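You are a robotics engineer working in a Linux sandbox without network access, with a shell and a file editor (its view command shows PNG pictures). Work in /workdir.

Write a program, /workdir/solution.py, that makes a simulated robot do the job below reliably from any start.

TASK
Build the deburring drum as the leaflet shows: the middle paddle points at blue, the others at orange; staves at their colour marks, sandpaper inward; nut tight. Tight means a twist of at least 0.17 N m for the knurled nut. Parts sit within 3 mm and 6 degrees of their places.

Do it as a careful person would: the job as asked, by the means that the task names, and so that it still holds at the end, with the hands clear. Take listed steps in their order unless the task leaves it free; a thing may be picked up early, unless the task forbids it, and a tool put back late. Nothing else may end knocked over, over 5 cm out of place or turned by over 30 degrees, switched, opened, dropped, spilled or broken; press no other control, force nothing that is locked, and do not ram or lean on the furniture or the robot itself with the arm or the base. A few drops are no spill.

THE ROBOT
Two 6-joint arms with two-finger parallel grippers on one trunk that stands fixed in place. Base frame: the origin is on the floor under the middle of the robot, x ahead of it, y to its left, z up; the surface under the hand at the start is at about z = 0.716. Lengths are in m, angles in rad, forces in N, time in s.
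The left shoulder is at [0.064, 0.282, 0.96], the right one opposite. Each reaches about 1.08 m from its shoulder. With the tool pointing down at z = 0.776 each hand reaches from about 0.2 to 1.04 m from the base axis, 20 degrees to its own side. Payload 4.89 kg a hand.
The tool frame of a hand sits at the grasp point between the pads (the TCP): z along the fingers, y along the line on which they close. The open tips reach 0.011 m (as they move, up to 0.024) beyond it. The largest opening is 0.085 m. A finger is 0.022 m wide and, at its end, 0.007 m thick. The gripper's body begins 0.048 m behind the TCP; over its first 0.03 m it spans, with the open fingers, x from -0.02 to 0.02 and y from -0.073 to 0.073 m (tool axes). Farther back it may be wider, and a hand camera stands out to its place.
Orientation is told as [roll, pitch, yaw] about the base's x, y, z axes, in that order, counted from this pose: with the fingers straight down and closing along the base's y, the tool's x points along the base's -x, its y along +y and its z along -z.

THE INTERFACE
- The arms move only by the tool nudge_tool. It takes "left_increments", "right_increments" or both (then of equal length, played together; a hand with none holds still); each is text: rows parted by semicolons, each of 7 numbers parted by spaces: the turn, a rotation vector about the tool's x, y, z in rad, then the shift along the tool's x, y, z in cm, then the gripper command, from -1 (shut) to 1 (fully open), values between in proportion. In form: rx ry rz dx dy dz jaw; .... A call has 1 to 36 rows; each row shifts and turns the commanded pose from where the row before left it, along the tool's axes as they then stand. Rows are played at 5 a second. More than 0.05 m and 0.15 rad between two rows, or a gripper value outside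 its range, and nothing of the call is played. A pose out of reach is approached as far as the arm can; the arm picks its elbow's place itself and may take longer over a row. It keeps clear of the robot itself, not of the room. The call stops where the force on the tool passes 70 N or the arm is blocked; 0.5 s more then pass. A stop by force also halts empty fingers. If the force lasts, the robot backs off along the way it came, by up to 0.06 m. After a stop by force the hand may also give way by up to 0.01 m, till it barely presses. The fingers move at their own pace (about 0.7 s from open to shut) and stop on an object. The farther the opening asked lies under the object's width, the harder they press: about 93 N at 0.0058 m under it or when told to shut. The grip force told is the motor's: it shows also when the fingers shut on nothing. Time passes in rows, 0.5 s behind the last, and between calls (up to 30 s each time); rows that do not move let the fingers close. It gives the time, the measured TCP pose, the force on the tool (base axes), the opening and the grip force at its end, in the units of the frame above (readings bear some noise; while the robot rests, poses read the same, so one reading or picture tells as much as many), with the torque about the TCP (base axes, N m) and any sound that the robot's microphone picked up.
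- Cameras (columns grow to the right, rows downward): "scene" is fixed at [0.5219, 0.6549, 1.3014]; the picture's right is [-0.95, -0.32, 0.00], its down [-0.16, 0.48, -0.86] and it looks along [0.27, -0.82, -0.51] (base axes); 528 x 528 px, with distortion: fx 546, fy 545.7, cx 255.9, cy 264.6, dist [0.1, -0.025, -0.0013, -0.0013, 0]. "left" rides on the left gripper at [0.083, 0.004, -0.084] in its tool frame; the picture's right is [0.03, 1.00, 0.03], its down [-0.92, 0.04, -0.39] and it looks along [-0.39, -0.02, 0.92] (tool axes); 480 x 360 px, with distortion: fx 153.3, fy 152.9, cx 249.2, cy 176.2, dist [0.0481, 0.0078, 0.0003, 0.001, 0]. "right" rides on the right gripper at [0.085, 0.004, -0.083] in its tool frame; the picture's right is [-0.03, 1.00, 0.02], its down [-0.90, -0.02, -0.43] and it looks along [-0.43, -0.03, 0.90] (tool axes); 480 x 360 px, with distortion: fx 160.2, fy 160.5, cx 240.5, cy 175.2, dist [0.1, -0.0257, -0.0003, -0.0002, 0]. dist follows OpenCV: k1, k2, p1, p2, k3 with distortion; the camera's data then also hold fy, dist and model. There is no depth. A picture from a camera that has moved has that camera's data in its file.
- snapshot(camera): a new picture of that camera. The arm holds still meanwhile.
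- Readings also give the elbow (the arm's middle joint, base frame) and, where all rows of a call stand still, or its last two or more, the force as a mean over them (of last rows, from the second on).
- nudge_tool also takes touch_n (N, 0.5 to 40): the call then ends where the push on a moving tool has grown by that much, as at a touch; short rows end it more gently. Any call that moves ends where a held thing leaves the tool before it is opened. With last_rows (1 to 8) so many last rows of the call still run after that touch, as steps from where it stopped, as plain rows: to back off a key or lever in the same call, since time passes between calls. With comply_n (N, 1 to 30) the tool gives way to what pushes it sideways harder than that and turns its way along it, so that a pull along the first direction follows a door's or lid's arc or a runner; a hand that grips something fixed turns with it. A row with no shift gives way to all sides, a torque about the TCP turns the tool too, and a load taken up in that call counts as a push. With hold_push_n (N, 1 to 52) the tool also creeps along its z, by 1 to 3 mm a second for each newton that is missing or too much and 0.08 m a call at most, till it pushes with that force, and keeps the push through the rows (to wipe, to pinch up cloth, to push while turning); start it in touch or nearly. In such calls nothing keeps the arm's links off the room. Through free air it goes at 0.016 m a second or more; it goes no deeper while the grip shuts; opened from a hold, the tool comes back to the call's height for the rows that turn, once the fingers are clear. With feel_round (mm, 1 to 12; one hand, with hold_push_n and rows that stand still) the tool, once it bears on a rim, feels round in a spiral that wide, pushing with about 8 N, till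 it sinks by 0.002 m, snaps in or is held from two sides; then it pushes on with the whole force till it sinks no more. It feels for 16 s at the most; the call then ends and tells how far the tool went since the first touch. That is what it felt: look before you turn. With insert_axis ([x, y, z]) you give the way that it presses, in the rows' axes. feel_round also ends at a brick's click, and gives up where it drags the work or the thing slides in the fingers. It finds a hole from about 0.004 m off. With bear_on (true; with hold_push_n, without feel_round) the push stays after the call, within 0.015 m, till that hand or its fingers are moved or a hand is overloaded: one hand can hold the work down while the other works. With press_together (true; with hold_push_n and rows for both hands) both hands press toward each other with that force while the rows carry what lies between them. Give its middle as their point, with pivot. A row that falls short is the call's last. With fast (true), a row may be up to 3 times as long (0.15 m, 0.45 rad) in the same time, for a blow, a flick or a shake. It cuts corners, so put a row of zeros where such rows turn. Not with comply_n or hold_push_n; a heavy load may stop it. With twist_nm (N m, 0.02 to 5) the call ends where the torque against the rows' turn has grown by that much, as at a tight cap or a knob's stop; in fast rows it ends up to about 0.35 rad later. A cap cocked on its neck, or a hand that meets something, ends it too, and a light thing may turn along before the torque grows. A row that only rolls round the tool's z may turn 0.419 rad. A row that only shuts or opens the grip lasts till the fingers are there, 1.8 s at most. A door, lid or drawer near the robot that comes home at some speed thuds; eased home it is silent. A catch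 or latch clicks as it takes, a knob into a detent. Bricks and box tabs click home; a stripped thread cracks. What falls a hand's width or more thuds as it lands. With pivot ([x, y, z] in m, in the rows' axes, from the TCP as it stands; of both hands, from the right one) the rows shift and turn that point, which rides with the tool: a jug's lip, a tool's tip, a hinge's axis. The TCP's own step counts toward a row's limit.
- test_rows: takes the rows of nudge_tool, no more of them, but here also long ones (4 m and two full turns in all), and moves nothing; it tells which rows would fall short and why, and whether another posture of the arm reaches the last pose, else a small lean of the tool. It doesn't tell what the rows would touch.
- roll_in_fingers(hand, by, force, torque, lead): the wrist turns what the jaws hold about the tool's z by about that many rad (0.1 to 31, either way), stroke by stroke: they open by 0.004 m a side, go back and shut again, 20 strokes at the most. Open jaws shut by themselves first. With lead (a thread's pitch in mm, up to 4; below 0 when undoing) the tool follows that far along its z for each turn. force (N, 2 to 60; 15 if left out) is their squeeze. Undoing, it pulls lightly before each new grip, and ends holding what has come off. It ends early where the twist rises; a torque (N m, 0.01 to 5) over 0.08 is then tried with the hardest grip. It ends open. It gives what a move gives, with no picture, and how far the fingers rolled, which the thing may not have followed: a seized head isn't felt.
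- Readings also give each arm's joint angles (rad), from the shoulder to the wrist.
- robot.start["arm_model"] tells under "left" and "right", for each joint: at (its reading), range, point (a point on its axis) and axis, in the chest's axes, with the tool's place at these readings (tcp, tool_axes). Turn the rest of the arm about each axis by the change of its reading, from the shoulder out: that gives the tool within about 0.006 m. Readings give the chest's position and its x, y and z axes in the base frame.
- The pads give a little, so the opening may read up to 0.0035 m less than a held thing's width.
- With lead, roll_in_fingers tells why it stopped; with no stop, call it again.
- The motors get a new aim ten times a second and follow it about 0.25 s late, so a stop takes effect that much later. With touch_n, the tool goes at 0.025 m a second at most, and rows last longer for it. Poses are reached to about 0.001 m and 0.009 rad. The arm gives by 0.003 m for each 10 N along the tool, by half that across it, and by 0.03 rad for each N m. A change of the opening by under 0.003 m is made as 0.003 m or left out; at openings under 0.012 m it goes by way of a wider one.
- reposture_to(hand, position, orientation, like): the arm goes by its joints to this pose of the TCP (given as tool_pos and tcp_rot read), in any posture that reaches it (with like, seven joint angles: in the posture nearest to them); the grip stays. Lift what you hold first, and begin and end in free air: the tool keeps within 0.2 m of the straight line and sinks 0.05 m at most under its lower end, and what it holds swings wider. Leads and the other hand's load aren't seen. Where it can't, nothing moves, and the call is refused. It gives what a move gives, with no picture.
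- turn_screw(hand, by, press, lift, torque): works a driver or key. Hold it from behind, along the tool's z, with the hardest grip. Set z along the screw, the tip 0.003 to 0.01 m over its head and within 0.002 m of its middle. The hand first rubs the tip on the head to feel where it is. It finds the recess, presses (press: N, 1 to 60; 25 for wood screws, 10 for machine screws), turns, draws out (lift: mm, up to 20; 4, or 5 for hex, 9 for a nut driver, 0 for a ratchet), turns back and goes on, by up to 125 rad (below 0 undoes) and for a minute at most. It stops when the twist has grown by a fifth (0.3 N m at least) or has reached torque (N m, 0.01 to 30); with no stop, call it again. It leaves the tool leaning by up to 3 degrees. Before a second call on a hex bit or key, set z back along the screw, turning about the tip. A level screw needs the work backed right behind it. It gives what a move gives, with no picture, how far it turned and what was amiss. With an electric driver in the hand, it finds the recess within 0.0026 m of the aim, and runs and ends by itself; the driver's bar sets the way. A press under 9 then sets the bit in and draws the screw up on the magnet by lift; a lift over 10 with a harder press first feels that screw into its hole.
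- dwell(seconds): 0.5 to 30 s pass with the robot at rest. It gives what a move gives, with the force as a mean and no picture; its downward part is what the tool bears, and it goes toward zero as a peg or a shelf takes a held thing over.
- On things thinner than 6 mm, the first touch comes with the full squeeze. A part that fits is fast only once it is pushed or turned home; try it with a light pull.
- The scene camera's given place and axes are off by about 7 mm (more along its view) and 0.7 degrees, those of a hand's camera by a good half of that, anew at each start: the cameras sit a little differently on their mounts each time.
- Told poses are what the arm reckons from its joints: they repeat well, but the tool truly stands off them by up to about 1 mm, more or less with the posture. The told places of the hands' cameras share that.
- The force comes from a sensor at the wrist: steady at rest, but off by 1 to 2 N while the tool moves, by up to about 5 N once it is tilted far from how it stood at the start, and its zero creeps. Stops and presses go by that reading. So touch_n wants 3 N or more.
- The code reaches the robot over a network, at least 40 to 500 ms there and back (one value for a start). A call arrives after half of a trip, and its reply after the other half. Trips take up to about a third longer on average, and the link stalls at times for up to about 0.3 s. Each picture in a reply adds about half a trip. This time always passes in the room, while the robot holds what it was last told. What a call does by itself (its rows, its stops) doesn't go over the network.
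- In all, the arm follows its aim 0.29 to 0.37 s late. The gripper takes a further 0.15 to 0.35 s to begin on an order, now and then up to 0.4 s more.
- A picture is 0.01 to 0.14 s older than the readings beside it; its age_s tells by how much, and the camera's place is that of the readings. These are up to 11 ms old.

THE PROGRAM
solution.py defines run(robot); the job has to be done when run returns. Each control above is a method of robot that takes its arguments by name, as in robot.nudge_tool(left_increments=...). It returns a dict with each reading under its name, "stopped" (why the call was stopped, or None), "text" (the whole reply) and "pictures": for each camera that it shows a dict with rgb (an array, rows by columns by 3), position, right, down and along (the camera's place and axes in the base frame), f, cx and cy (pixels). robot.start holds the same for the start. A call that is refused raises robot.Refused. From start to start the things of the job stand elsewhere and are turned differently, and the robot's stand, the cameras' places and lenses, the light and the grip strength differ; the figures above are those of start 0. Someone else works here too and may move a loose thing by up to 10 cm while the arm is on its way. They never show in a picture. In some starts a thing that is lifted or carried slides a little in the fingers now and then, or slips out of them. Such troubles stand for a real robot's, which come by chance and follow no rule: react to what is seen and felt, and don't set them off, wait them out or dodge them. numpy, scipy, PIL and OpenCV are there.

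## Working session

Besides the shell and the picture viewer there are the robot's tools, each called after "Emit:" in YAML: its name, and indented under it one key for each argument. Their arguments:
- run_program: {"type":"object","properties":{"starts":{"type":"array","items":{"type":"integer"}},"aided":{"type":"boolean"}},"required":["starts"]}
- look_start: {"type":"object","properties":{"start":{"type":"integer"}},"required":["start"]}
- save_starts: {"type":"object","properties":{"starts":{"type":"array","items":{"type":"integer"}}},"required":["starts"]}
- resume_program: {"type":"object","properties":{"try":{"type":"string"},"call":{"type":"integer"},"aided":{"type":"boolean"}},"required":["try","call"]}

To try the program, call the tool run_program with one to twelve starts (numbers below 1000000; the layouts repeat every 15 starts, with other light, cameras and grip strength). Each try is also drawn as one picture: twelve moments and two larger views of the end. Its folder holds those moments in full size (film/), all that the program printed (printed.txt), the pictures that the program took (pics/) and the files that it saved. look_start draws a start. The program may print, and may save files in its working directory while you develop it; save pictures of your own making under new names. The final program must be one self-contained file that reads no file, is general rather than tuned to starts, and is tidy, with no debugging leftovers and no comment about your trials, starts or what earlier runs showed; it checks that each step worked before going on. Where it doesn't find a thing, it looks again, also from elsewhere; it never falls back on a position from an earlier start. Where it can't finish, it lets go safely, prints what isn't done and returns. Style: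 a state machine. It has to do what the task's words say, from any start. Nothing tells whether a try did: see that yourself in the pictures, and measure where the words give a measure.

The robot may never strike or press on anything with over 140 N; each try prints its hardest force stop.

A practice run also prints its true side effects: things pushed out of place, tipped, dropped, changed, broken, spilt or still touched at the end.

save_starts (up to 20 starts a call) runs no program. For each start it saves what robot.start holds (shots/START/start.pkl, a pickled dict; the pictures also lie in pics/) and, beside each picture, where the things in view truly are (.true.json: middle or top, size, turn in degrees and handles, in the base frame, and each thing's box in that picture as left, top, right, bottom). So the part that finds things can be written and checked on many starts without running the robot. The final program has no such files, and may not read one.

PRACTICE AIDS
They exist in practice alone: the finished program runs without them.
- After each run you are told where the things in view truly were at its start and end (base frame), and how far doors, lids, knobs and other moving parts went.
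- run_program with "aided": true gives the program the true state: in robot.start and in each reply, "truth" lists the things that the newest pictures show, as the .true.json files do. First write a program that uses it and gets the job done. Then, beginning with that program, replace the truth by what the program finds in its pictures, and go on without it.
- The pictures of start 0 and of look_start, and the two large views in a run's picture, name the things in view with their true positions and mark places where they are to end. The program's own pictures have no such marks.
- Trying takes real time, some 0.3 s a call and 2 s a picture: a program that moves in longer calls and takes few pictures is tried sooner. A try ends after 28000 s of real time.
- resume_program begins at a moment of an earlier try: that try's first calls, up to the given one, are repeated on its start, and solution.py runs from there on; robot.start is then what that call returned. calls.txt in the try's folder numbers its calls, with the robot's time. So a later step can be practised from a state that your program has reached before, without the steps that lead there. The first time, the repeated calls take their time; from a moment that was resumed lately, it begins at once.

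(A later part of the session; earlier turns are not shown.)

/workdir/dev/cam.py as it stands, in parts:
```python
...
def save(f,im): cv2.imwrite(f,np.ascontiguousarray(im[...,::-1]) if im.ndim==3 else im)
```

```bash
cd /workdir && cat src/i_plan.py
```

```text
# ---------------------------------------------------------------- planning

@dataclasses.dataclass(eq=False)
class Seat:
    """A place for a part: a pose on a holder at its middle size, or on the bench if there is no holder.

    `depth` is how far above the seat the part first meets what guides it in.
    """
    kind: Kind
    local: np.ndarray
    holder: Thing = None
    depth: float = 0.0
    colour: str = None
    name: str = ""
    part: Thing = None
    tries: int = 0
    askew: bool = False

    @property
    def pose(self):
        return self.local if self.holder is None else self.holder.seat(self.local)


GAP_TO_TAKE, GAP_TO_LEAVE = 0.014, 0.008
OUT_OF_REACH, RELAY, FALLEN = 50, 2.5, 4
SLOT_DEPTH = (PLATE_TOP - SLOT_FLOOR) * MM
NUT_TRAVEL = 7.5 * MM


def leaflet(base):
    """The steps of the leaflet in their order, each as the seats that it fills."""
    def on_spindle(kind, height, name, yaw=0):
        return [Seat(kind, shift(z=height * MM) @ turn(z=yaw * DEG), base, (SPINDLE_TOP - height) * MM, name=name)]

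    def in_slots(colour, first):
        slot = shift(SLOT_RADIUS * MM, 0, SLOT_FLOOR * MM) @ turn(z=90 * DEG)
        return [Seat(STAVE, turn(z=yaw * DEG) @ slot, base, SLOT_DEPTH, colour, colour + " stave")
                for yaw in range(first, 360, 120)]

    return [on_spindle(PADDLE, 20, "lower paddle"), on_spindle(PADDLE, 41, "middle paddle", yaw=60),
            on_spindle(PADDLE, 62, "upper paddle"), in_slots("orange", 0), in_slots("blue", 60),
            on_spindle(DISC, 85.5, "end disc"), on_spindle(BEARING, 113, "bearing"),
            on_spindle(PULLEY, 122, "pulley"), on_spindle(NUT, 146, "nut")]


def nut_grip(base):
    """Where the TCP is when the fingers turn the nut, clear of the pulley."""
    return base.position + (base.size * 0.144 + fingertip(0.03)) * UP


@dataclasses.dataclass(eq=False)
class Grasp:
    """The hand's pose in the frame of a part, the part's width there, and what speaks against it.

    `spread` is how far the part may sit off in the fingers, along and about its own axes.
    """
    tool: np.ndarray
    width: float
    cost: float
    spread: tuple


def pinch(yaw, lean, low, width, spread, offset=None, cost=0):
    """A grasp round a part's z axis, with the pads' lowest corner at height `low`.

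    That corner lies on the axis, unless `offset` tells where the middle of the fingertips does.
    """
    hand = leaning(0, lean * DEG)
    middle, corner = carry(hand, vector([0, -np.sign(lean) * HALF_PAD], 0, fingertip(width)))
    along = offset if offset is not None else (middle - corner)[0] * min(abs(lean) / 35, 1)
    tool = turn(z=yaw * DEG) @ shift(along - middle[0], 0, low - corner[2]) @ hand
    return Grasp(tool, width, cost + (lean / (60 if lean > 0 else 35)) ** 2, spread)


@functools.lru_cache(maxsize=None)
def grasps(kind, size):
    """The ways to take a part of this kind.

    Those that cost FALLEN are for a stave that lies flat, a part on its rim and an upturned paddle or nut.
    """
    mm, shifts = size * MM, (0.6 * MM, 0.6 * MM, 0.3 * MM)
    if kind is STAVE:
        by_faces = [pinch(yaw, side * lean, 70.5 * mm, 6 * mm, (0.5 * MM, 0, 0, 0, 0, 0), offset * MM)
                    for yaw in (0, 180) for side in (1, -1)
                    for lean, offset in ((20, 2), (25, 3), (30, 0), (38, -3), (46, -7))]
        by_edges = [pinch(yaw, side * lean, low * mm, 43 * mm, (0, 0.3 * MM, 0.5 * MM, 0.3 * DEG, 0, 0),
                          side * (HALF_PAD * abs(np.cos(lean * DEG)) - 2 * mm), FALLEN)
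                    for yaw in (90, 270) for side in (1, -1)
                    for lean, low in ((30, 62), (45, 62), (60, 62), (45, 35), (65, 35), (85, 62), (85, 35), (115, 56))]
        return by_faces + by_edges
    if kind is PADDLE:
        width, spread = 25.4 * mm, shifts + (0, 0, 4 * DEG)
        ways = [pinch(yaw, lean, (8.5 if abs(lean) > 30 else 12.5) * mm, width, spread)
                for yaw in (0, 60) for lean in (0, 20, -20, 35, -35, -42, 45, 52, 58, 64)]
    else:
        yaws, low, width = {BASE: ((30,), 108 * mm, 12 * mm), DISC: ((30,), 15.5 * mm, 29.4 * mm),
                            BEARING: ((0,), 1.8 * MM, 31.8 * mm), PULLEY: ((0, 20, 40), 2 * MM, 51 * mm),
                            NUT: ((0,), 4 * MM, 29.6 * mm)}[kind]
        spread = shifts + (0, 0, 0)
        ways = [pinch(yaw, lean, low, width, spread, cost=FALLEN * (lean > 45))
                for yaw in yaws for lean in (0, 15, -15, 30, -30, 45, -40) + (65, 80) * (kind is not BASE)]
    for lean in (52, 58, 64) if kind in (PADDLE, NUT) else ():
        ways.append(pinch(0, lean, (11 if kind is PADDLE else 2.5) * mm, width, spread, cost=FALLEN))
        ways[-1].tool = shift(z=size * kind.height) @ turn(x=np.pi) @ ways[-1].tool
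    return ways


def reach_cost(arm, tools):
    """What speaks against the arm's posture at each of the tool poses."""
    posture = arm.linkage.posture(tools)
    slack = arm.linkage.slack(posture)
    cost = (2 * np.exp(-abs(slack) / 0.012) + 0.2 * posture[..., 4] ** 2
            + ramp(abs(posture[..., 5]), arm.linkage.most_roll - 0.3, arm.linkage.most_roll))
    return np.where(slack > 0, cost, np.inf)


def pose_costs(arm, terrain, tools, gap, rise):
    """What speaks against each of the tool poses, from which the hand has to rise straight."""
    cost = np.maximum(reach_cost(arm, tools), reach_cost(arm, shift(z=rise) @ tools))
    near = np.isfinite(cost)
    if near.any():
        points = arm.hull(tools[near], arm.skin(gap))
        parts, clutter, easy = (lift_needed(heights, points)
                                for heights in (terrain.parts, terrain.clutter, terrain.easy))
        risk = 1.0 * (easy > 0) + (clutter > 0) * (2 + 200 * clutter)
        cost[near] += np.where((parts > 0) | (clutter > 0.04), np.inf, risk)
    return cost


@dataclasses.dataclass(eq=False)
class Move:
    """One part taken to one seat; `taken` and `left` are the part's symmetries at the two ends."""
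    cost: float
    arm: Arm = None
    thing: Thing = None
    seat: Seat = None
    grasp: Grasp = None
    taken: np.ndarray = None
    left: np.ndarray = None

    @property
    def depth(self):
        return self.thing.size * self.seat.depth

    def pinched(self, where):
        """The point between the fingertips when the thing is at this pose."""
        return (where @ self.taken @ self.grasp.tool @ shift(z=fingertip(self.grasp.width) - 0.004))[:3, 3]


def cheapest(moves):
    return min(moves, key=lambda move: move.cost, default=Move(np.inf))


class Planner:
    """Chooses the arm, the grasp and the seat for the next part."""

    def __init__(self, bench, arms):
        self.bench, self.arms = bench, arms
        self.area = cv2.convexHull(np.float32(np.vstack(bench.bodies())[:, :2]))

    def ends(self, thing, where, terrain, gap, rise):
        """Costs of holding a thing at a pose, by arm, grasp and symmetry."""
        ways = grasps(thing.kind, thing.size)
        tools = where @ thing.symmetries @ np.array([grasp.tool for grasp in ways])[:, None]
        widths, costs = np.array([grasp.width for grasp in ways]), np.zeros((len(self.arms),) + tools.shape[:2])
        for (index, arm), width in itertools.product(enumerate(self.arms), set(widths)):
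            costs[index, widths == width] = pose_costs(arm, terrain, tools[widths == width], width + gap, rise)
        return costs

    @staticmethod
    def awkwardness(thing):
        costs = np.array([grasp.cost for grasp in grasps(thing.kind, thing.size)])[:, None]
        return np.where(costs < FALLEN, costs, np.inf) if thing.holder else costs

    def takes(self, thing):
        terrain = self.bench.terrain(self.bench.group(thing))
        opened, shut = (self.ends(thing, thing.pose, terrain, gap, 0.05) for gap in (GAP_TO_TAKE, 0))
        return np.maximum(opened, shut) + self.awkwardness(thing)

    def leaves(self, thing, seat, terrain):
        rise = 0.1 if thing.kind is STAVE else seat.depth + 0.025
        return self.ends(thing, seat.pose, terrain, GAP_TO_LEAVE, rise)

    def wrench_costs(self, base):
        """What speaks against turning the nut, for each arm."""
        tools = shift(*nut_grip(base)) @ shift(z=[0, 0.03]) @ FINGERS_DOWN
        return np.array([reach_cost(arm, tools).max() for arm in self.arms])

    def joined(self, thing, seat, takes, leaves):
        total = takes.min(2) + leaves.min(2)
        best = np.unravel_index(total.argmin(), total.shape)
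        taken, left = thing.symmetries[[takes[best].argmin(), leaves[best].argmin()]]
        return Move(total[best], self.arms[best[0]], thing, seat, grasps(thing.kind, thing.size)[best[1]], taken, left)

    def matched(self, takes, seats):
        """The direct moves that together fill the seats best; `takes` holds the loose things' costs."""
        terrain, example = self.bench.terrain(takes if len(takes) == 1 else ()), next(iter(takes))
        leaves = [self.leaves(example, seat, terrain) for seat in seats]
        moves = [[self.joined(thing, seat, takes[thing], costs) if thing.colour == seat.colour else Move(np.inf)
                  for seat, costs in zip(seats, leaves)] for thing in takes]
        pairs = linear_sum_assignment([[min(move.cost, OUT_OF_REACH) for move in row] for row in moves])
        return [moves[row][column] for row, column in zip(*pairs)]

    def free_spots(self, thing, terrain, margin):
        """Places among the parts where the bench has room for a thing, and how much room is left."""
        free = (terrain.relief == 0) & (cv2.resize(self.bench.clutter.bench, terrain.relief.shape[::-1]) > 0)
        room = CELL * cv2.distanceTransform(np.uint8(free), cv2.DIST_L2, 5) - thing.size * thing.kind.radius
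        spots = map_points(0.015).reshape(-1, 3) + self.bench.height * UP
        spots = spots[map_value(room, spots) > margin]
        spots = spots[[cv2.pointPolygonTest(self.area, tuple(spot[:2]), True) > 0.015 for spot in spots]]
        return spots, map_value(room, spots)

    def bench_seats(self, thing, terrain, margin, ways):
        """Seats on free spots that both arms reach, for each of the ways in which the thing may lie."""
        spots, room = self.free_spots(thing, terrain, margin)
        far = np.max([length((spots - arm.linkage.root)[:, :2]) for arm in self.arms], 0)
        order = np.argsort(np.maximum(far, 0.84) - np.minimum(room - margin, 0.04)
                           + 0.05 * length(spots - thing.position))
        ways = ways @ shift(z=-thing.kind.height / 2)
        ways = thing.scaled(shift(z=-carry(ways, thing.kind.corners)[..., 2].min(1)) @ ways)
        return [Seat(thing.kind, shift(*spot) @ way) for spot in spots[order[:18:3]] for way in ways]

    def parking(self, thing, terrain):
        """Seats in which a thing can be put down for a while; an upturned one is stood on its side."""
        if thing.upturned:
            return self.bench_seats(thing, terrain, 0.02, turn(z=np.arange(0, 360, 30) * DEG) @ turn(y=-np.pi / 2))
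        if thing.kind is not STAVE:
            return self.bench_seats(thing, terrain, 0.01, turn(z=np.array([0, 90]) * DEG / thing.kind.folds))
        rack = self.bench.all(RACK)[0]
        others = [stave.position for stave in self.bench.all(STAVE) if stave is not thing]
        seats = [Seat(STAVE, slot @ turn(z=yaw), rack, SLOT_DEPTH) for slot in RACK_SLOTS for yaw in (0, np.pi)
                 if length(rack.seat(slot)[:3, 3] - others).min() > 0.01]
        yaw, roll = grid(np.arange(0, 180, 45) * DEG, [np.pi / 2, -np.pi / 2])
        return seats + ([] if thing.holder else self.bench_seats(thing, terrain, 0.04, turn(z=yaw) @ turn(x=roll)))

    def relay(self, thing, takes, seats):
        """The move to a parking place from which one or two new grasps get the thing to one of the seats."""
        terrain, awkwardness = self.bench.terrain([thing]), self.awkwardness(thing)
        stops = self.parking(thing, terrain)
        regrips = [self.ends(thing, stop.pose, terrain, GAP_TO_TAKE, 0.05) for stop in stops]
        arrivals = [np.maximum(costs, self.leaves(thing, stop, terrain)) for stop, costs in zip(stops, regrips)]
        direct, via = [self.leaves(thing, seat, terrain) for seat in seats], []
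        for _ in range(2):
            onward = np.min(direct + via, (0, 3))[..., None] + awkwardness
            via = [arrival + RELAY + min((regrip + onward).min(), OUT_OF_REACH)
                   for arrival, regrip in zip(arrivals, regrips)]
        return cheapest(self.joined(thing, stop, takes, costs) for stop, costs in zip(stops, via))

    def best_move(self, takes, seats):
        """The best move toward filling these seats, which belong to one step."""
        move = cheapest(self.matched(takes, seats))
        if move.cost > RELAY + 1.5:
            thing = min(takes, key=lambda thing: takes[thing].min())
            move = cheapest([move, self.relay(thing, takes[thing], seats)])
        return move

    def next_move(self, seats, placed, fallen):
        """The best move of a part that is not yet placed; what has fallen goes first if it can."""
        takes = {thing: self.takes(thing) for thing in self.bench.all(seats[0].kind)
                 if thing not in placed and thing.colour == seats[0].colour}
        move = cheapest(self.best_move({thing: takes[thing]}, seats) for thing in takes if thing in fallen)
        return move if move.cost < OUT_OF_REACH else self.best_move(takes, seats)

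    def onward_move(self, move, seats, must_regrip):
        """A new goal for the thing that is in the hand."""
        thing = move.thing
        takes = np.where([[[arm is move.arm and grasp is move.grasp and np.allclose(taken, move.taken)
                            for taken in thing.symmetries] for grasp in grasps(thing.kind, thing.size)]
                          for arm in self.arms], 0, np.inf)
        return self.relay(thing, takes, seats) if must_regrip else self.best_move({thing: takes}, seats)

    @staticmethod
    def open_ways(stave, terrain):
        """The level shifts by which a lying stave slides onto the bare bench without running into anything."""
        ways = np.vstack([regular(far, 16) for far in (0.025, 0.05, 0.08, 0.11, 0.15)])
        patch = stave.points(vector(*grid(MM * np.linspace(-17, 17, 6), 0, MM * np.linspace(4, 84, 11))))
        relief = map_value(terrain.relief, patch + np.linspace(0, ways[:, None], 16))
        caught = (terrain.height + relief > patch[:, 2] + 0.003).sum(-1)
        return ways[(caught.max(0) == caught[0]) & ~relief[-1].any(-1)]

    def drag_move(self, stave):
        """The move that slides a lying stave, under the shut fingertips, to where it can be gripped."""
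        terrain, face = self.bench.terrain([stave]), np.sign(stave.pose[2, 1]) * STAVE.corners[:, 1].max()
        normal, moves = unit(face * stave.pose[:3, 1]), []
        flat = (shift(*stave.middle) @ turn(*unit(np.cross(normal, UP)) * np.arccos(min(normal[2], 1)))
                @ shift(*-stave.middle) @ stave.pose)
        yaw, lean, along = grid(np.arange(0, 360, 30) * DEG, np.r_[0, 20, -20, 40] * DEG, np.r_[0, 24, -24] * MM)
        tools = (shift(*stave.points(vector(0, face, STAVE.height / 2 + along)).T) @ leaning(yaw, lean)
                 @ shift(np.sign(lean) * HALF_PAD, 0, -fingertip(0)))
        starts = [pose_costs(arm, terrain, tools, 0, 0.03) + lean ** 2 + 20 * abs(along) for arm in self.arms]
        ways = self.open_ways(stave, terrain) + (terrain.height + abs(face) - stave.middle[2]) * UP
        for way in ways if normal[2] > 0.7 else ():
            seat = Seat(STAVE, shift(*way) @ flat)
            regrip = (self.ends(stave, seat.pose, terrain, GAP_TO_TAKE + 0.008, 0.05) + self.awkwardness(stave)).min()
            for arm, start in zip(self.arms, starts):
                best = np.argsort(start)[:24]
                costs = start[best] + np.max([pose_costs(arm, terrain, shift(*step) @ tools[best], 0, 0.03)
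                                              for step in np.linspace(0, way, 5)[1:]], 0)
                touch = Grasp(inverse(stave.pose) @ tools[best[costs.argmin()]], 0, 0, ())
                moves.append(Move(costs.min() + regrip + 5 * length(way), arm, stave, seat, touch))
        return cheapest(moves)

    def base_move(self, base, seats, fallen):
        """The move that draws the base to where the staves and the nut can be put on, and away from what has fallen.

        None if it doesn't pay, or if the end disc covers the place where the spindle is gripped.
        """
        if all(seat.kind is not DISC for seat in seats):
            return None
        takes = {stave: self.takes(stave) for stave in self.bench.all(STAVE) if stave.holder not in (base, None)}
        slots = [seat for seat in seats if seat.kind is STAVE]
        home, terrain = base.pose, self.bench.terrain(self.bench.group(base))

        def outlook(spot):
            base.put(pose(home[:3, :3], spot))
            costs = [move.cost for move in (self.matched(takes, slots) if takes and slots else ())]
            costs += [self.wrench_costs(base).min()] + [self.takes(thing).min() for thing in fallen]
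            base.put(home)
            return np.minimum(costs, OUT_OF_REACH).sum()

        now, lifts, moves = outlook(base.position), self.takes(base), []
        spots, room = self.free_spots(base, terrain, 0.008)
        near = np.argsort(length(spots - base.position))[:160]
        for index in near[::len(near) // 50 + 1] if now > 1.3 * len(slots) + 2 else ():
            site = Seat(BASE, pose(home[:3, :3], spots[index]))
            same_turn = lifts + self.leaves(base, site, terrain)
            moves.append(self.joined(base, site, same_turn / 2, same_turn / 2))
            moves[-1].cost += (RELAY + outlook(spots[index]) + 25 * length(spots[index] - base.position)
                               + ramp(room[index], 0.02, 0.008))
        return cheapest(moves) if cheapest(moves).cost < now else None
```

```bash
cd /workdir && free -m; nproc; cat /sys/fs/cgroup/memory.max /sys/fs/cgroup/memory.peak /sys/fs/cgroup/memory.events 2>&1; dmesg 2>&1 | tail -20; ls -la --time-style=full-iso runs/038_start120/pics | tail -8; for s in 120 121 122 123 124 125 126 127 128 129 130 131; do echo $s $(stat -c %y runs/038_start$s/solution.py | cut -c12-19) $(stat -c %y runs/038_start$s/pics | cut -c12-19) $(stat -c %y runs/038_start$s/film | cut -c12-19); done
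```

```text
               total        used        free      shared  buff/cache   available
Mem:            3984         384        3481          13         354        3600
Swap:              0           0           0
2
cat: /sys/fs/cgroup/memory.max: No such file or directory
cat: /sys/fs/cgroup/memory.peak: No such file or directory
cat: /sys/fs/cgroup/memory.events: No such file or directory
bash: line 397: dmesg: command not found
-rw-r--r-- 1 agent agent    276 1970-01-01 00:00:00.000000000 +0000 056_left.json
-rw-r--r-- 1 agent agent 234368 1970-01-01 00:00:00.000000000 +0000 056_left.png
-rw-r--r-- 1 agent agent    280 1970-01-01 00:00:00.000000000 +0000 059_left.json
-rw-r--r-- 1 agent agent 247373 1970-01-01 00:00:00.000000000 +0000 059_left.png
-rw-r--r-- 1 agent agent    280 1970-01-01 00:00:00.000000000 +0000 064_right.json
-rw-r--r-- 1 agent agent 238119 1970-01-01 00:00:00.000000000 +0000 064_right.png
-rw-r--r-- 1 agent agent    279 1970-01-01 00:00:00.000000000 +0000 068_right.json
-rw-r--r-- 1 agent agent 231180 1970-01-01 00:00:00.000000000 +0000 068_right.png
120 23:07:26 23:11:08 23:15:42
121 23:08:01 23:29:10 23:29:38
122 23:08:01 23:30:38 23:31:03
123 23:08:38 23:30:13 23:30:39
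124 23:08:38 23:32:30 23:32:57
125 23:07:25 23:29:49 23:30:18
126 23:08:01 23:31:20 23:31:47
127 23:08:00 23:29:52 23:30:19
128 23:07:25 23:29:56 23:30:23
129 23:08:36 23:30:33 23:30:57
130 23:08:38 23:31:46 23:32:13
131 23:07:26 23:29:48 23:30:26
```

```bash
cd /workdir && ls -d runs/*/log.pkl | tail -30 | tr '\n' ' '; ls dev; df -h /workdir /tmp | tail -2; cat dev/base.py; cat src/h_bench.py
```

```text
runs/028_start71/log.pkl runs/028_start72/log.pkl runs/028_start73/log.pkl runs/029_start74/log.pkl runs/029_start75/log.pkl runs/030_start74/log.pkl runs/030_start76/log.pkl runs/032_start101/log.pkl runs/032_start107/log.pkl runs/033_start77/log.pkl runs/033_start78/log.pkl runs/033_start79/log.pkl runs/033_start80/log.pkl runs/033_start81/log.pkl runs/034_start77/log.pkl runs/034_start81/log.pkl runs/034_start82/log.pkl runs/034_start83/log.pkl runs/035_start81/log.pkl runs/035_start82/log.pkl runs/035_start84/log.pkl runs/035_start85/log.pkl runs/035_start86/log.pkl runs/035_start87/log.pkl runs/036_start81/log.pkl runs/036_start86/log.pkl runs/036_start88/log.pkl runs/036_start89/log.pkl runs/036_start90/log.pkl runs/036_start91/log.pkl base.py
cal0.py
cal1.py
cal2.py
cal7.npy
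cam.py
cmd.py
drags.py
e1.py
e2.py
e3.py
e4.py
e5.py
ed.py
fits.py
inject.py
inject_drop.py
inject_flip.py
j.py
j2.py
lib0.py
lib1.py
lib2.py
m7.npy
mont.py
mp.py
pics.py
r1.py
reach.py
rec.py
shapes.py
stops.py
story.py
strokes.py
sumrun.py
t.py
t_cal.py
t_col.py
t_det.py
t_dim.py
t_drag.py
t_drag2.py
t_fallen.py
t_find.py
t_hand.py
t_held.py
t_kin.py
t_leaf.py
t_plan.py
t_read.py
t_read2.py
t_read3.py
t_read4.py
t_read5.py
t_read6.py
t_seek.py
t_spot.py
tries.py
x_feel.py
/dev/vda        252G  8.3G   73G  11% /
/dev/vda        252G  8.3G   73G  11% /
import glob,pickle,json,sys,time,os
for f in sorted(glob.glob('/workdir/src/*.py')): exec(compile(open(f).read(),f,'exec'))
np.set_printoptions(precision=3,suppress=True,linewidth=170)
def TT(r,side): return pose(Rotation.from_euler('xyz',r[side+'_tcp_rot']).as_matrix(),r[side+'_tool_pos'])@FINGERS_DOWN
def start_truth(s):
    T={}
    for f in glob.glob(f'/workdir/shots/{s}/pics/*.true.json'):
        for x in json.load(open(f))['things']: T[(x['name'],tuple(x['centre']))]=x
    return list(T.values())
def start_views(s):
    st=pickle.load(open(f'/workdir/shots/{s}/start.pkl','rb'))
    return [View(st['pictures'][d],Camera(st['pictures'][d],TT(st,d)),.085) for d in SIDES]
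def montage(ims,cols,f='/workdir/v/a.png',sc=1):
    ims=[np.clip(i if i.ndim==3 else np.dstack([i]*3),0,255).astype(np.uint8) for i in ims]
    h=max(i.shape[0] for i in ims);w=max(i.shape[1] for i in ims);W=np.zeros((h*((len(ims)+cols-1)//cols),w*cols,3),np.uint8)
    for k,i in enumerate(ims): W[k//cols*h:k//cols*h+i.shape[0],k%cols*w:k%cols*w+i.shape[1]]=i
    cv2.imwrite(f,cv2.resize(W,None,fx=sc,fy=sc,interpolation=cv2.INTER_AREA)[...,::-1])
def classpic(v):
    C={'bench':(0,110,0),'cream':(255,255,200),'dark':(90,90,90),'red':(255,0,0),'orange':(255,150,0),'blue':(0,0,255)}
    return sum(v.colours[k][...,None]*np.array(c) for k,c in C.items())*v.free[...,None]
def rundir(n): return sorted(glob.glob('/workdir/runs/%03d_*'%n))[0] if isinstance(n,int) else n
def readlog(n):
    f=open(rundir(n)+'/log.pkl','rb');L=[]
    while True:
        try:L.append(pickle.load(f))
        except Exception:return L
def logviews(n):
    L=readlog(n);st=last=L[0][2];cams={d:Camera(st['pictures'][d],TT(st,d)) for d in SIDES};V=[]
    for k,(name,kw,o) in enumerate(L):
        if 'left_tool_pos' in o:last=o
        for d in SIDES:
            if d in (o.get('pictures') or {}):
                v=View(o['pictures'][d],cams[d],last[d+'_grip_width']);v.truth=o.get('truth');v.side=d;v.gap=last[d+'_grip_width'];v.n=k;v.raw=o['pictures'][d]['rgb'];V.append(v)
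    return V
def label(im,t):
    im=np.ascontiguousarray(np.clip(im,0,255).astype(np.uint8));cv2.putText(im,str(t),(3,14),0,.5,(255,0,255),1,cv2.LINE_AA);return im
SURVEYS=sorted(glob.glob('/workdir/runs/01[56]_*'))
NAMES={'drum base':BASE,'drum paddle':PADDLE,'drum end disc':DISC,'ball bearing':BEARING,'drive pulley':PULLEY,'knurled nut':NUT,'sanding stave':STAVE,'stave rack':RACK}
def true_things(T,s=None):
    out=[]
    if s is None:
        b=[t for t in T if t['name']=='drum base'][0];s=(b['size'][0]/.122+b['size'][2]/.1543)/2
    for t in T:
        k=NAMES.get(t['name'])
        if k:
            yaw=(t['yaw']+(180 if k in(STAVE,RACK) else 90))*DEG
            p=shift(*t['centre'][:2],t['foot_top_z'][0])@turn(z=yaw)@shift(x=-.008*s*(k is PADDLE))
            out.append(Thing(k,p,s));out[-1].tilt=t['tilt']
    return out
def all_truth(V): return list({(t['name'],tuple(np.round(t['centre'],2))):t for v in V for t in v.truth}.values())
def overlay(v,groups,scene=(),half=60,px=480,centre=None,reach=1.5,pix=None):
    c=v.project(centre if centre is not None else np.vstack(groups[0][0].bodies()[:1]).mean(0));k=px/2/half;c=c if pix is None else pix
    M=np.array([[k,0,px/2-k*c[0]],[0,k,px/2-k*c[1]]]);im=cv2.warpAffine(np.asarray(getattr(v,'raw',v.rgb)).astype(np.uint8),M,(px,px),flags=cv2.INTER_CUBIC)
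    for g in groups:
        o=Outline(v,g,list(scene)).match(reach)
        for p,m,cl in zip(o.pixels,o.miss,o.clarity):
            q=M@np.r_[p,1];cv2.circle(im,(int(q[0]*16),int(q[1]*16)),20,(0,255,0) if cl>.25 and abs(m)<1 else (255,0,255),-1,cv2.LINE_AA,4)
    return im
def err(t,TR):
    u=min([x for x in TR if x.kind is t.kind],key=lambda x:length(x.position-t.position))
    return np.r_[(t.position-u.position)*1e3,wrap(yaw_of(t.pose)-yaw_of(u.pose),2*np.pi/t.kind.folds)/DEG].round(1)
def calibrated(d):
    V=logviews(d);TR=true_things(all_truth(V));b=[t for t in TR if t.kind is BASE][0];f=d+'/cal.pkl'
    if not os.path.exists(f):
        base=Thing(BASE,b.pose,b.size);O=[outline_of_base(v,base) for v in V[2:]];O=[o for s,o in O if s>.55]
        for o in O:o.lead=base
        c=Calibration([o.view for o in O],[base])
        for sp in (20,5,2,1,1):c.improve(O,sp)
        for r in (1.5,1,1):c.improve([Outline(o.view,[base],[]).match(r) for o in O],.7*r)
        pickle.dump((base.pose,base.size,[(v.camera.error,v.camera.bloom,v.sag) for v in V]),open(f,'wb'))
    p,s,E=pickle.load(open(f,'rb'))
    for v,e in zip(V,E):v.camera.error,v.camera.bloom,v.sag=e
    return V,TR,Thing(BASE,p,s)
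def full(d):
    V=logviews(d);T,s,E=pickle.load(open(d+'/full.pkl','rb'));B=Bench();K={k.name:k for k in NAMES.values()}
    for v,e in zip(V,E):v.camera.error,v.camera.bloom,v.sag=e
    for n,p,h in T:B.stock.append(Thing(K[n],p,s,holder=B.all(RACK)[0] if h else None))
    B.size,B.height=s,B.things[0].position[2];return V,B
def relief_pic(T):
    r=T.relief[150:560,230:730][::-1,::-1];return cv2.applyColorMap(np.uint8(np.sqrt(np.clip(r/.25,0,1))*255),cv2.COLORMAP_TURBO)[...,::-1]
def dbg(*a):pass
dbg_fit=dbg


# ------------------------------------------------------- what is on the bench

FITS = 0.55


def clearest(views, thing, scene, most=3):
    """The views that show a thing best: near, from above and unhidden."""
    top = thing.points(thing.kind.corners[thing.kind.corners[:, 2] > 0])
    usable = [view for view in views if length(view.eye - thing.position) < 0.55
              and unit(view.eye - thing.position)[2] > 0.5 and in_sight(view, top, scene).mean() > 0.6]
    usable.sort(key=lambda view: length(view.eye - thing.position) ** 2 / (view.eye - thing.position)[2])
    return usable[:most]


def tint(view, points, scene):
    """The logarithms of the red and the blue that a view shows at the points; NaN if it shows too few of them."""
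    seen = in_sight(view, points, scene)
    if seen.mean() < 0.5:
        return np.full(2, np.nan)
    return np.median(np.log(sample(view.rgb, view.project(points[seen])) + 8), 0)[::2]


class Cloud:
    """How well the views agree that the space round a lost thing has its colour, from -1 to 1.

    What known things hide counts neither way, and neither does the colour in front of clutter or of like things.
    """

    CELL, CELLS = 0.003, np.array([140, 140, 62])

    def __init__(self, views, thing, bench):
        self.corner = vector(*thing.middle[:2], bench.height) - self.CELL * vector(*self.CELLS[:2] / 2, 1)
        alike = bench.bodies(without=[other for other in bench.things if other.looks != thing.looks])
        fresh = {view: view.colours[thing.looks] * view.behind(alike).free for view in views}

        def shown(view, points):
            ground = view.eye + (points - view.eye) * (view.eye[2] - bench.height) / (view.eye - points)[:, 2:]
            trust = np.maximum(map_value(bench.clutter.bench, ground), 0.6 * (thing.kind is STAVE))
            return trust * sample(fresh[view], view.project(points))

        points = [self.corner[None]]
        for level in range(1, self.CELLS[2]):
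            layer = self.corner + self.CELL * (vector(*grid(*map(np.arange, self.CELLS[:2])), level) + 0.5)
            points.append(layer[sum(shown(view, layer) for view in views) > 0.9])
        points = np.vstack(points)
        votes = np.mean([(shown(view, points) + sample(view.colours[thing.looks], view.project(points)) - 1)
                         * in_sight(view, points, bench.things) for view in views], 0)
        self.votes = -np.ones(self.CELLS, np.float32)
        self.votes[self.cells(points)] = votes
        self.votes, self.random = gaussian_filter(self.votes, 0.5), np.random.default_rng(0)
        away = length((points - thing.middle)[:, :2])
        self.points, self.density = points, gaussian_filter(self.votes, 1.5)[self.cells(points)] - 2 * away

    def cells(self, points):
        return tuple(np.moveaxis(np.clip(((points - self.corner) / self.CELL).astype(int), 0, self.CELLS - 1), -1, 0))

    def score(self, poses, filling):
        return self.votes[self.cells(carry(poses, filling))].mean(-1)

    def breed(self, filling, seeds, tumble):
        """The pose that best lays flat points into the colour near the seeds; it stays level unless it may tumble."""
        random = self.random
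        tilts = tumble * random.normal(size=(2, 4000))
        poses = (shift(*random.choice(seeds, 4000).T) @ turn(*tilts) @ turn(z=random.uniform(0, 2 * np.pi, 4000))
                 @ shift(*-random.choice(filling, 4000).T))
        for scale in np.geomspace(1, 0.1, 16):
            best = poses[np.argsort(-self.score(poses, filling))[:100]]
            steps = (scale * np.multiply(ANY_WAY, (1, 1, 1, tumble, tumble, 1)) * random.normal(size=(1500, 6))).T
            poses = np.concatenate([best, random.choice(best, 1500) @ shift(*steps[:3]) @ turn(*steps[3:])])
        return best[0]

    def sightings(self, thing, spots):
        """Likely poses of the thing at the densest spots, each with its score."""
        filling = thing.size * np.vstack([points for colour, points in thing.kind.zones if colour != "bench"])
        flat = turn(x=90 * DEG * (thing.kind is STAVE)) @ shift(*-filling.mean(0))
        filling = carry(flat, self.random.permutation(filling)[:90])
        for _ in range(spots):
            near = length(self.points - self.points[self.density.argmax()]) < 0.025
            self.density[near] -= 0.5
            for tumble in (0, 1):
                where = self.breed(filling, self.points[near], tumble)
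                yield self.score(where, filling), where @ flat


class Bench:
    """What is known of the bench: its height, the parts on it and what else is in the way."""

    def __init__(self):
        self.height, self.size = TOLD_HEIGHT, 1.0
        self.stock, self.missing, self.held = [], [], None
        self.clutter = Clutter(self.height)

    @property
    def things(self):
        """The things that rest at known places."""
        return [thing for thing in self.stock if (thing.holder or thing) not in self.missing + [self.held]]

    def expect_parts(self):
        """Lists the loose parts and the full rack as things to be looked for."""
        kinds = (RACK, DISC, PULLEY, PADDLE, PADDLE, PADDLE, BEARING, NUT)
        self.missing = [Thing(kind, np.eye(4), self.size) for kind in kinds]
        self.stock += self.missing + [Thing(STAVE, slot, self.size, holder=self.missing[0]) for slot in RACK_SLOTS]

    def all(self, kind):
        return [thing for thing in self.things if thing.kind is kind]

    def group(self, thing):
        """A thing and all that it holds."""
        return [thing] + [other for other in self.stock if other.holder is thing]

    def bodies(self, without=()):
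        return [body for thing in self.things if thing not in without for body in thing.bodies()]

    def terrain(self, without=(), floor=0.04):
        return Terrain(self.height, self.clutter, self.bodies(without), floor)

    def carve(self, views):
        self.clutter = Clutter(self.height)
        for view in views:
            self.clutter.carve(view, self.bodies())

    def spot_base(self, views):
        """The base roughly where the views show it, before the cameras are calibrated."""
        for _, where in TopView(views, self.height).sightings(BASE.zones, self.size, [0], 5):
            base = Thing(BASE, where, self.size)
            for view in clearest(views, base, [], 2):
                share, outline = outline_of_base(view, base)
                if share > 0.7:
                    return Thing(BASE, shift(*(base.position + outline.lead.position)[:2] / 2, self.height), self.size)
        return None

    def calibrate_on_base(self, base, views):
        """The first calibration, from the base alone."""
        outlines = [outline for share, outline in (outline_of_base(view, base) for view in views) if share > 0.7]
        if any(sum(outline.view.camera is view.camera for outline in outlines) < 4 for view in views):
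            raise Trouble("too few pictures show the base where it was")
        base.put(shift(*base.position) @ turn(z=yaw_of(outlines[0].lead.pose)))
        for outline in outlines:
            turned = yaw_of(outline.lead.pose) - yaw_of(base.pose)
            outline.local, outline.lead = carry(turn(z=turned - wrap(turned, 60 * DEG)), outline.local), base
        calibration = Calibration([outline.view for outline in outlines], [base])
        for spread in (20, 5, 2, 1, 1):
            calibration.improve(outlines, spread)
        self.calibrate(calibration.views)
        self.turn_to_orange(base, calibration.views)

    def calibrate(self, views):
        calibration = Calibration(views, self.things)
        for reach in (1.5, 1, 1):
            calibration.improve([Outline(view, self.group(thing), self.things).match(reach)
                                 for thing in calibration.places
                                 for view in clearest(views, thing, [], len(views))], 0.7 * reach)
        self.height, self.size = self.things[0].position[2], self.things[0].size

    def fit(self, thing, views, radius=0.0, spread=ON_THE_BENCH):
        """Fits a loose thing, with what it holds, to the views and returns their support."""
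        group, height = self.group(thing), thing.position[2]
        if radius:
            sweep(views, group, self.things, nearby(radius), thing.kind.trial_yaws)
        share = refine(views, group, self.things, spread)
        thing.put(shift(z=height - thing.position[2]) @ thing.pose)
        return share

    def still_there(self, thing, views, spread=ON_THE_BENCH):
        """Fits a loose thing to new views and tells whether it is about where it was."""
        before = thing.local
        share = self.fit(thing, views, spread=spread)
        if share < 0.7:
            first, thing.local = (share, thing.local), before
            second = self.fit(thing, views, 0.008, spread) - 0.1, thing.local
            share, thing.local = max(first, second, key=lambda fit: fit[0])
        dbg_fit(self, "locate", views[0], self.group(thing), share, before)  #DBG
        if share < 0.5:
            thing.local = before
        return share >= 0.5

    def measure_seated(self, thing, view):
        """The pose at which a view shows a part that has been put on the base."""
        scene, fits = [other for other in self.things if other is not thing], []
        spread = (0.5 * MM, 0.5 * MM, MM, 0, 0, 8 * DEG * (thing.kind.folds != ROUND))
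        spread = (MM, MM, MM, 3 * DEG, DEG, DEG) if thing.kind is STAVE else spread
        for swept in (False, True):
            trial = Thing(thing.kind, thing.pose, thing.size)
            if swept:
                sweep([view], [trial], scene, vector(z=MM * np.arange(10)), thing.kind.slips)
            fits.append((refine([view], [trial], scene, spread, trial.pose) - 0.2 * swept, trial.pose))
        share, where = max(fits, key=lambda fit: fit[0])
        dbg_fit(self, "seated", view, [Thing(thing.kind, where, thing.size)], share, thing.pose)  #DBG
        return where if share > 0.45 else thing.pose

    def review(self, views):
        """Fits the loose things to new views and lists those as missing that are no longer there."""
        for thing in [thing for thing in self.things if thing.holder is None]:
            best = clearest(views, thing, [other for other in self.things if other not in self.group(thing)])
            if best and not self.still_there(thing, best):
                self.missing.append(thing)

    def search(self, thing, top_view):
        """Looks for a missing thing wherever nothing else is known to be, and tells whether it is found."""
        kind, last, fits = thing.kind, thing.pose, []
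        others = [other for other in self.things if other is not thing and other.holder is not thing]
        yaws = np.arange(0, 360 / kind.folds, 8) * DEG if kind.folds < 6 else [yaw_of(last)]
        self.missing.remove(thing)
        for score, where in top_view.sightings(kind.zones, self.size, yaws, 14):
            thing.put(where)
            if score > 0.25 and all(length(o.position - thing.position) > 0.7 * o.kind.radius for o in others):
                views = clearest(top_view.views, thing, others)
                share = self.fit(thing, views, 0.004 + 0.08 * kind.radius) if views else 0
                fits += [(score * share, thing.pose)] if share > FITS else []
        if not fits:
            thing.put(last)
            self.missing.append(thing)
            return False
        thing.put(max(fits, key=lambda fit: fit[0])[1])
        if kind is BASE:
            self.turn_to_orange(thing, top_view.views)
        turned = yaw_of(thing.pose) - yaw_of(last)
        thing.put(spun(thing.pose, wrap(turned, 2 * np.pi / (3 if kind is BASE else kind.folds)) - turned))
        return True

    def search_fallen(self, thing, views):
        """Puts a dropped thing where the views show it, however it lies, and returns their support."""
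        kind, scene, fits = thing.kind, self.things, []
        ways_up = [np.eye(4)] if kind.flips or kind is PULLEY else [np.eye(4), thing.scaled(kind.upside_down)]
        for (score, where), way_up in itertools.product(Cloud(views, thing, self).sightings(thing, 4), ways_up):
            thing.put(where @ way_up)
            sweep(views, [thing], scene, vector(*grid(*[MM * np.arange(-6, 7, 1.5)] * 3)))
            share = refine(views, [thing], scene, ANY_WAY, shift(*thing.middle), (3, 2, 2, 1.5, 1, 1))
            dbg("   cand %.2f %.2f" % (score, share), thing.middle, thing.pose[2, :3])  #DBG
            sunk = self.height - np.vstack(thing.bodies())[:, 2].min()
            fits.append((share * ramp(score, -0.3, 0) - 0.1 * ramp(sunk, 0.001, 0.002), thing.pose))
        share, thing.local = max(fits, key=lambda fit: fit[0])
        if kind.flips and thing.pose[2, 2] < 0:
            thing.put(thing.seat(kind.upside_down))
        self.level(thing)
        return share

    def level(self, thing):
        """Lays a thing exactly level if it nearly is, and onto the bench top unless it stands on or in something."""
        axes = np.vstack([thing.pose[:3, :3].T, -thing.pose[:3, :3].T])
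        tilt, lying = np.cross(axes[axes[:, 2].argmax()], UP), abs(thing.pose[2, 2]) < 0.5
        if length(tilt) < (7 if lying else 4) * DEG and (lying or thing.kind is not STAVE):
            thing.put(shift(*thing.middle) @ turn(*tilt) @ shift(*-thing.middle) @ thing.pose)
            gap = np.vstack(thing.bodies())[:, 2].min() - self.height
            thing.put(shift(z=-gap * (gap < 0.0045)) @ thing.pose)

    def turn_to_orange(self, base, views):
        """Turns the model of the base so that its x axis points at an orange mark."""
        votes = 0
        for view, (k, mark) in itertools.product(views, enumerate(around(MARK_AREA, 6))):
            votes += (-1) ** k * np.nan_to_num(tint(view, base.points(mark), self.things) @ (1, -1))
        if votes < 0:
            base.put(spun(base.pose, 60 * DEG))

    def read_stave(self, stave, views):
        """Sets a stave's colour and turns its model's y toward the sandpaper. Returns how sure that is.

        The stave's own colour falls off sharply at the border of the sandpaper.
        """
        warmth = sureness = 0
        for view, face in itertools.product(views, (1, -1)):
            strips = [stave.points(strip * (1, face, 1)) for strip in STAVE_STRIPS]
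            outside, inside = (tint(view, strip, self.things) for strip in strips)
            redness, way = outside[0] - outside[1], view.eye - strips[1].mean(0)
            fall = (outside - inside)[0 if redness > 0 else 1]
            fineness = face * (way @ stave.pose[:3, 1]) / length(way) ** 2
            if fineness > 0.8 and abs(redness) > 0.3 and np.isfinite(fall):
                warmth += fineness * redness
                sureness += fineness * face * np.clip((fall - 0.22) / 0.12, -1, 1)
        if warmth:
            stave.colour = "orange" if warmth > 0 else "blue"
        if sureness < 0:
            stave.local = stave.local @ turn(z=np.pi)
        return abs(sureness)
```

```bash
cd /workdir && cat src/d_shapes.py && grep -n "colours\|slopes\|\.rgb" src/*.py | grep -v "^src/c_view" | cut -c1-170; python - <<'E'
from PIL import Image, ImageDraw
items=[(131,n+'_right') for n in ('310','316','335','338','342','348','365','373','384')]
W=Image.new('RGB',(480*3,360*3))
for k,(s,n) in enumerate(items):
    im=Image.open(f'runs/038_start{s}/pics/{n}.png').convert('RGB');ImageDraw.Draw(im).text((4,4),f'{s} {n}',fill='yellow')
    W.paste(im,(k%3*480,k//3*360))
W.save('/tmp/m.png')
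E
```

```text
# --------------------------------------- the parts, in mm at their middle size

def regular(radius, corners=28):
    """A regular outline with a flat toward +x at this distance from the middle."""
    angle = (np.arange(corners) + 0.5) * 2 * np.pi / corners
    return radius / np.cos(np.pi / corners) * vector(np.cos(angle), np.sin(angle))


def oblong(x0, x1, y0, y1):
    return vector([x0, x1, x1, x0], [y0, y0, y1, y1])


def around(outline, times):
    return list(carry(turn(z=np.arange(times) * 2 * np.pi / times), outline))


def ring_area(inner, outer, z):
    points = oblong_area(-outer, outer, -outer, outer, z)
    return points[(length(points[:, :2]) >= inner) & (length(points[:, :2]) <= outer)]


def oblong_area(x0, x1, y0, y1, z):
    return vector(*grid(np.linspace(x0, x1, int(x1 - x0) // 2 + 1), np.linspace(y0, y1, int(y1 - y0) // 2 + 1)), z)


def frame_area(half_x, half_y, width):
    points = oblong_area(-half_x - width, half_x + width, -half_y - width, half_y + width, 0)
    return points[(abs(points[:, 0]) > half_x) | (abs(points[:, 1]) > half_y)]


def edge_samples(start, end, faces, spans, sign):
    """Samples along an edge: point, direction, both faces' normals and spans, and contrast."""
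    count = max(1, round(length(end - start) / (5 if length(end - start) > 25 else 3.5)))
    return [[MM * (start + (k + 0.5) / count * (end - start)), unit(end - start), *faces,
             *(MM * np.array(spans)), (sign, 0, 0)] for k in range(count)]


def line_drawing(outline, sign):
    """The edges of a flat mark or a hole; sign is 1 where the inside is brighter, -1 where darker."""
    normal = unit(np.cross(outline[1] - outline[0], outline[2] - outline[1]))
    return [row for a, b in zip(outline, np.roll(outline, -1, 0))
            for row in edge_samples(a, b, (normal, normal), (unit(np.cross(normal, b - a)),) * 2, sign)]


class Prism:
    """An upright convex prism; `bright` says that its top is brighter than what lies around it."""

    def __init__(self, outline, foot, top, bright=False):
        self.corners = MM * np.vstack([outline + foot * UP, outline + top * UP])
        sides = np.roll(outline, -1, 0) - outline
        normals = unit(np.cross(sides, UP))
        self.normals = np.vstack([normals, UP, -UP])
        self.limits = MM * np.r_[dot(normals, outline), top, -foot]
        rise, self.edges = (top - foot) * UP, []
        for k, (corner, side, normal) in enumerate(zip(outline + foot * UP, sides, normals)):
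            across = -np.ptp(outline @ normal) * normal
            self.edges += edge_samples(corner + rise, corner + rise + side, (UP, normal), (across, -rise), bright)
            if not bright:
                self.edges += edge_samples(corner, corner + side, (-UP, normal), (across, rise), 0)
            if len(outline) == 4:
                self.edges += edge_samples(corner, corner + rise, (normal, normals[k - 1]), (side, -sides[k - 1]), 0)


class Kind:
    """The shape and the looks of a kind of part.

    `zones` are areas with the colour that they show when the part rests on the bench;
    `folds` is how many turns about its z leave it the same, and `flips` whether it is the same upside down;
    `play` is how far it can turn by itself in the fingers or on the spindle, in degrees.
    """

    def __init__(self, name, prisms, marks, zones, folds, flips=False, play=0):
        self.name, self.prisms, self.folds, self.flips = name, prisms, folds, flips
        self.zones = [(colour, MM * points) for colour, points in zones]
        drawn = [row for outline, sign in marks for row in line_drawing(outline, sign)]
        self.edges = np.array([row for prism in prisms for row in prism.edges] + drawn, float)
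        self.corners = np.vstack([prism.corners for prism in prisms])
        self.radius, self.height = length(self.corners[:, :2]).max(), self.corners[:, 2].max()
        self.symmetries = turn(z=np.arange(folds) * 2 * np.pi / folds)
        self.upside_down = shift(z=self.height) @ (turn(y=np.pi) if flips else turn(x=np.pi))
        if flips:
            self.symmetries = np.concatenate([self.symmetries, self.upside_down @ self.symmetries])
        self.slips = np.arange(-play, play + 1, 2) * DEG
        self.trial_yaws = [0] if folds == ROUND else np.linspace(-28, 28, 5 + int(self.radius / 0.006)) * DEG


ROUND = 24
SLOT_RADIUS, SLOT_FLOOR, PLATE_TOP, HEX_TOP, SPINDLE_TOP = 45.75, 5, 20, 134, 154.3
RACK_SLOTS = shift(*grid([-38.1 * MM, 38.1 * MM], [-52.2 * MM, 0, 52.2 * MM]), SLOT_FLOOR * MM)
MARK_AREA = MM * oblong_area(55.4, 55.4, -6, 6, PLATE_TOP)
STAVE_STRIPS = [MM * vector(np.arange(-14, 15, 2), 3, z) for z in (76.5, 64.5)]

PLATE = Kind("plate", [Prism(regular(61.2, 36), 0, PLATE_TOP, True)], [], [], ROUND)
BASE = Kind(
    "base", PLATE.prisms + [Prism(regular(6, 6), PLATE_TOP, HEX_TOP + 1), Prism(regular(4, 8), HEX_TOP, SPINDLE_TOP)],
    [(outline + PLATE_TOP * UP, -1)
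     for outline in around(oblong(42.0, 49.7, -22.7, 22.7), 6) + around(oblong(52.65, 58.1, -9.25, 9.25), 6)],
    [("cream", ring_area(12, 38, 20)), ("other", ring_area(40, 57, 20)), ("bench", ring_area(68, 80, 5))], 6)
PADDLE = Kind(
    "paddle", [Prism(regular(12.4, 18), 0, 21)] + [Prism(o, 0, 10.3) for o in around(oblong(11, 35.1, -1.7, 1.7), 3)],
    [(regular(7.3, 6) + 21 * UP, -1), (regular(7.3, 6)[::-1], -1)],
    [("dark", ring_area(5, 11, 17)), ("other", np.vstack(around(oblong_area(18, 33, 0, 0, 6), 3))),
     ("bench", ring_area(20, 44, 3))], 3, play=16)
DISC = Kind(
    "end disc", [Prism(regular(61.2, 36), 0, 13, True), Prism(regular(14.4, 6), 13, 27.4)],
    [(regular(6.65, 6) + 27.4 * UP, -1)],
    [("cream", ring_area(20, 38, 13)), ("cream", ring_area(42, 52, 13)), ("bench", ring_area(68, 80, 3))], 6)
BEARING = Kind(
    "bearing", [Prism(regular(15.8), 0, 9)],
    [(regular(13.45) + 9 * UP, -1), (regular(9.9, 20) + 9 * UP, 1), (regular(7.4, 16) + 9 * UP, -1)],
    [("grey", ring_area(8, 14, 8)), ("bench", ring_area(19, 28, 3))], ROUND, flips=True)
PULLEY = Kind(
    "pulley", [Prism(regular(25.5), 0, 16)], [(regular(7.2, 6) + 16 * UP, -1)],
    [("red", ring_area(10, 17, 15)), ("red", ring_area(18, 23, 15)), ("bench", ring_area(30, 38, 5))],
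    6, play=6)
NUT = Kind(
    "nut", [Prism(regular(14.6), 5, 14.8), Prism(regular(7.5, 12), 0, 5)],
    [(regular(4.4, 12) + 14.8 * UP, -1), (regular(4.4, 12)[::-1], -1)],
    [("dark", ring_area(6, 13, 13)), ("bench", ring_area(19, 30, 5))], ROUND)
STAVE = Kind(
    "stave", [Prism(oblong(-21.4, 21.4, -2.85, 2.85), 0, 88)], [],
    [("stave", vector(*grid(np.linspace(-20, 20, 6), 0, [1.5, 8, 15, 73, 80, 86.5])))], 1, flips=True)
RACK = Kind(
    "rack", [Prism(oblong(-70, 70, -70, 70), 0, 20)], [],
    [("stave", np.vstack(carry(RACK_SLOTS, MM * oblong_area(-18, 18, 0, 0, 80))) / MM),
     ("other", oblong_area(-66, 66, -66, 66, 20)), ("bench", frame_area(78, 78, 12))], 2)


class Thing:
    """A part where it is believed to be: by itself, or seated in the rack or on the base."""

    def __init__(self, kind, where, size, colour=None, holder=None):
        self.kind, self.size, self.colour = kind, size, colour
        self.holder, self.local = holder, where

    def __str__(self):
        return f"{self.colour} {self.kind.name}" if self.colour else self.kind.name

    @property
    def looks(self):
        return self.colour or self.kind.zones[0][0]

    @property
    def pose(self):
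        return self.local if self.holder is None else self.holder.seat(self.local)

    @property
    def position(self):
        return self.pose[:3, 3]

    @property
    def middle(self):
        return self.seat(shift(z=self.kind.height / 2))[:3, 3]

    @property
    def upturned(self):
        return self.pose[2, 2] < -0.7 and not self.kind.flips

    @property
    def symmetries(self):
        return self.scaled(self.kind.symmetries)

    def scaled(self, local):
        return pose(local[..., :3, :3], self.size * local[..., :3, 3])

    def seat(self, local):
        """A pose given on this thing at its middle size, in the base frame."""
        return self.pose @ self.scaled(local)

    def put(self, where, holder=None):
        self.local, self.holder = where, holder

    def points(self, local):
        return carry(self.pose, self.size * local)

    def bodies(self):
        return [self.points(prism.corners) for prism in self.kind.prisms]

    def hides(self, points, eye):
        """Which of the points this thing hides from the eye."""
        local = carry(inverse(self.pose), np.vstack([points, eye])) / self.size
        points, way = local[:-1], local[-1] - local[:-1]
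        hidden = np.zeros(len(points), bool)
        for prism in self.kind.prisms:
            rate = way @ prism.normals.T
            reach = (prism.limits - 0.3 * MM - points @ prism.normals.T) / np.where(rate == 0, 1e-12, rate)
            enters, leaves = np.where(rate < 0, reach, 0).max(1), np.where(rate >= 0, reach, 1).min(1)
            hidden |= enters < leaves
        return hidden
src/e_vision.py:36:        slopes = [sample(image, pixels, how) for image in self.view.slopes]
src/e_vision.py:38:        across, along = slopes[0] * x + slopes[1] * y, slopes[0] * y - slopes[1] * x
src/e_vision.py:99:            slopes = np.column_stack(list(terms.values()))
src/e_vision.py:100:            matrix[np.ix_(columns, columns)] += slopes.T * weight @ slopes
src/e_vision.py:101:            pull[columns] += slopes.T @ (weight * miss)
src/e_vision.py:193:    """The colours of several views, laid over each other as seen from above."""
src/e_vision.py:209:            total = total + weight * cv2.remap(view.colours[colour], pixels, None, cv2.INTER_LINEAR)
src/f_terrain.py:41:        depth = 9 * np.float32(view.colours["bench"] > 0.5)
src/h_bench.py:22:    return np.median(np.log(sample(view.rgb, view.project(points[seen])) + 8), 0)[::2]
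src/h_bench.py:36:        fresh = {view: view.colours[thing.looks] * view.behind(alike).free for view in views}
src/h_bench.py:48:        votes = np.mean([(shown(view, points) + sample(view.colours[thing.looks], view.project(points)) - 1)
src/j_job.py:263:        """Looks at the staves from both sides to tell their colours and sandpaper faces."""
```

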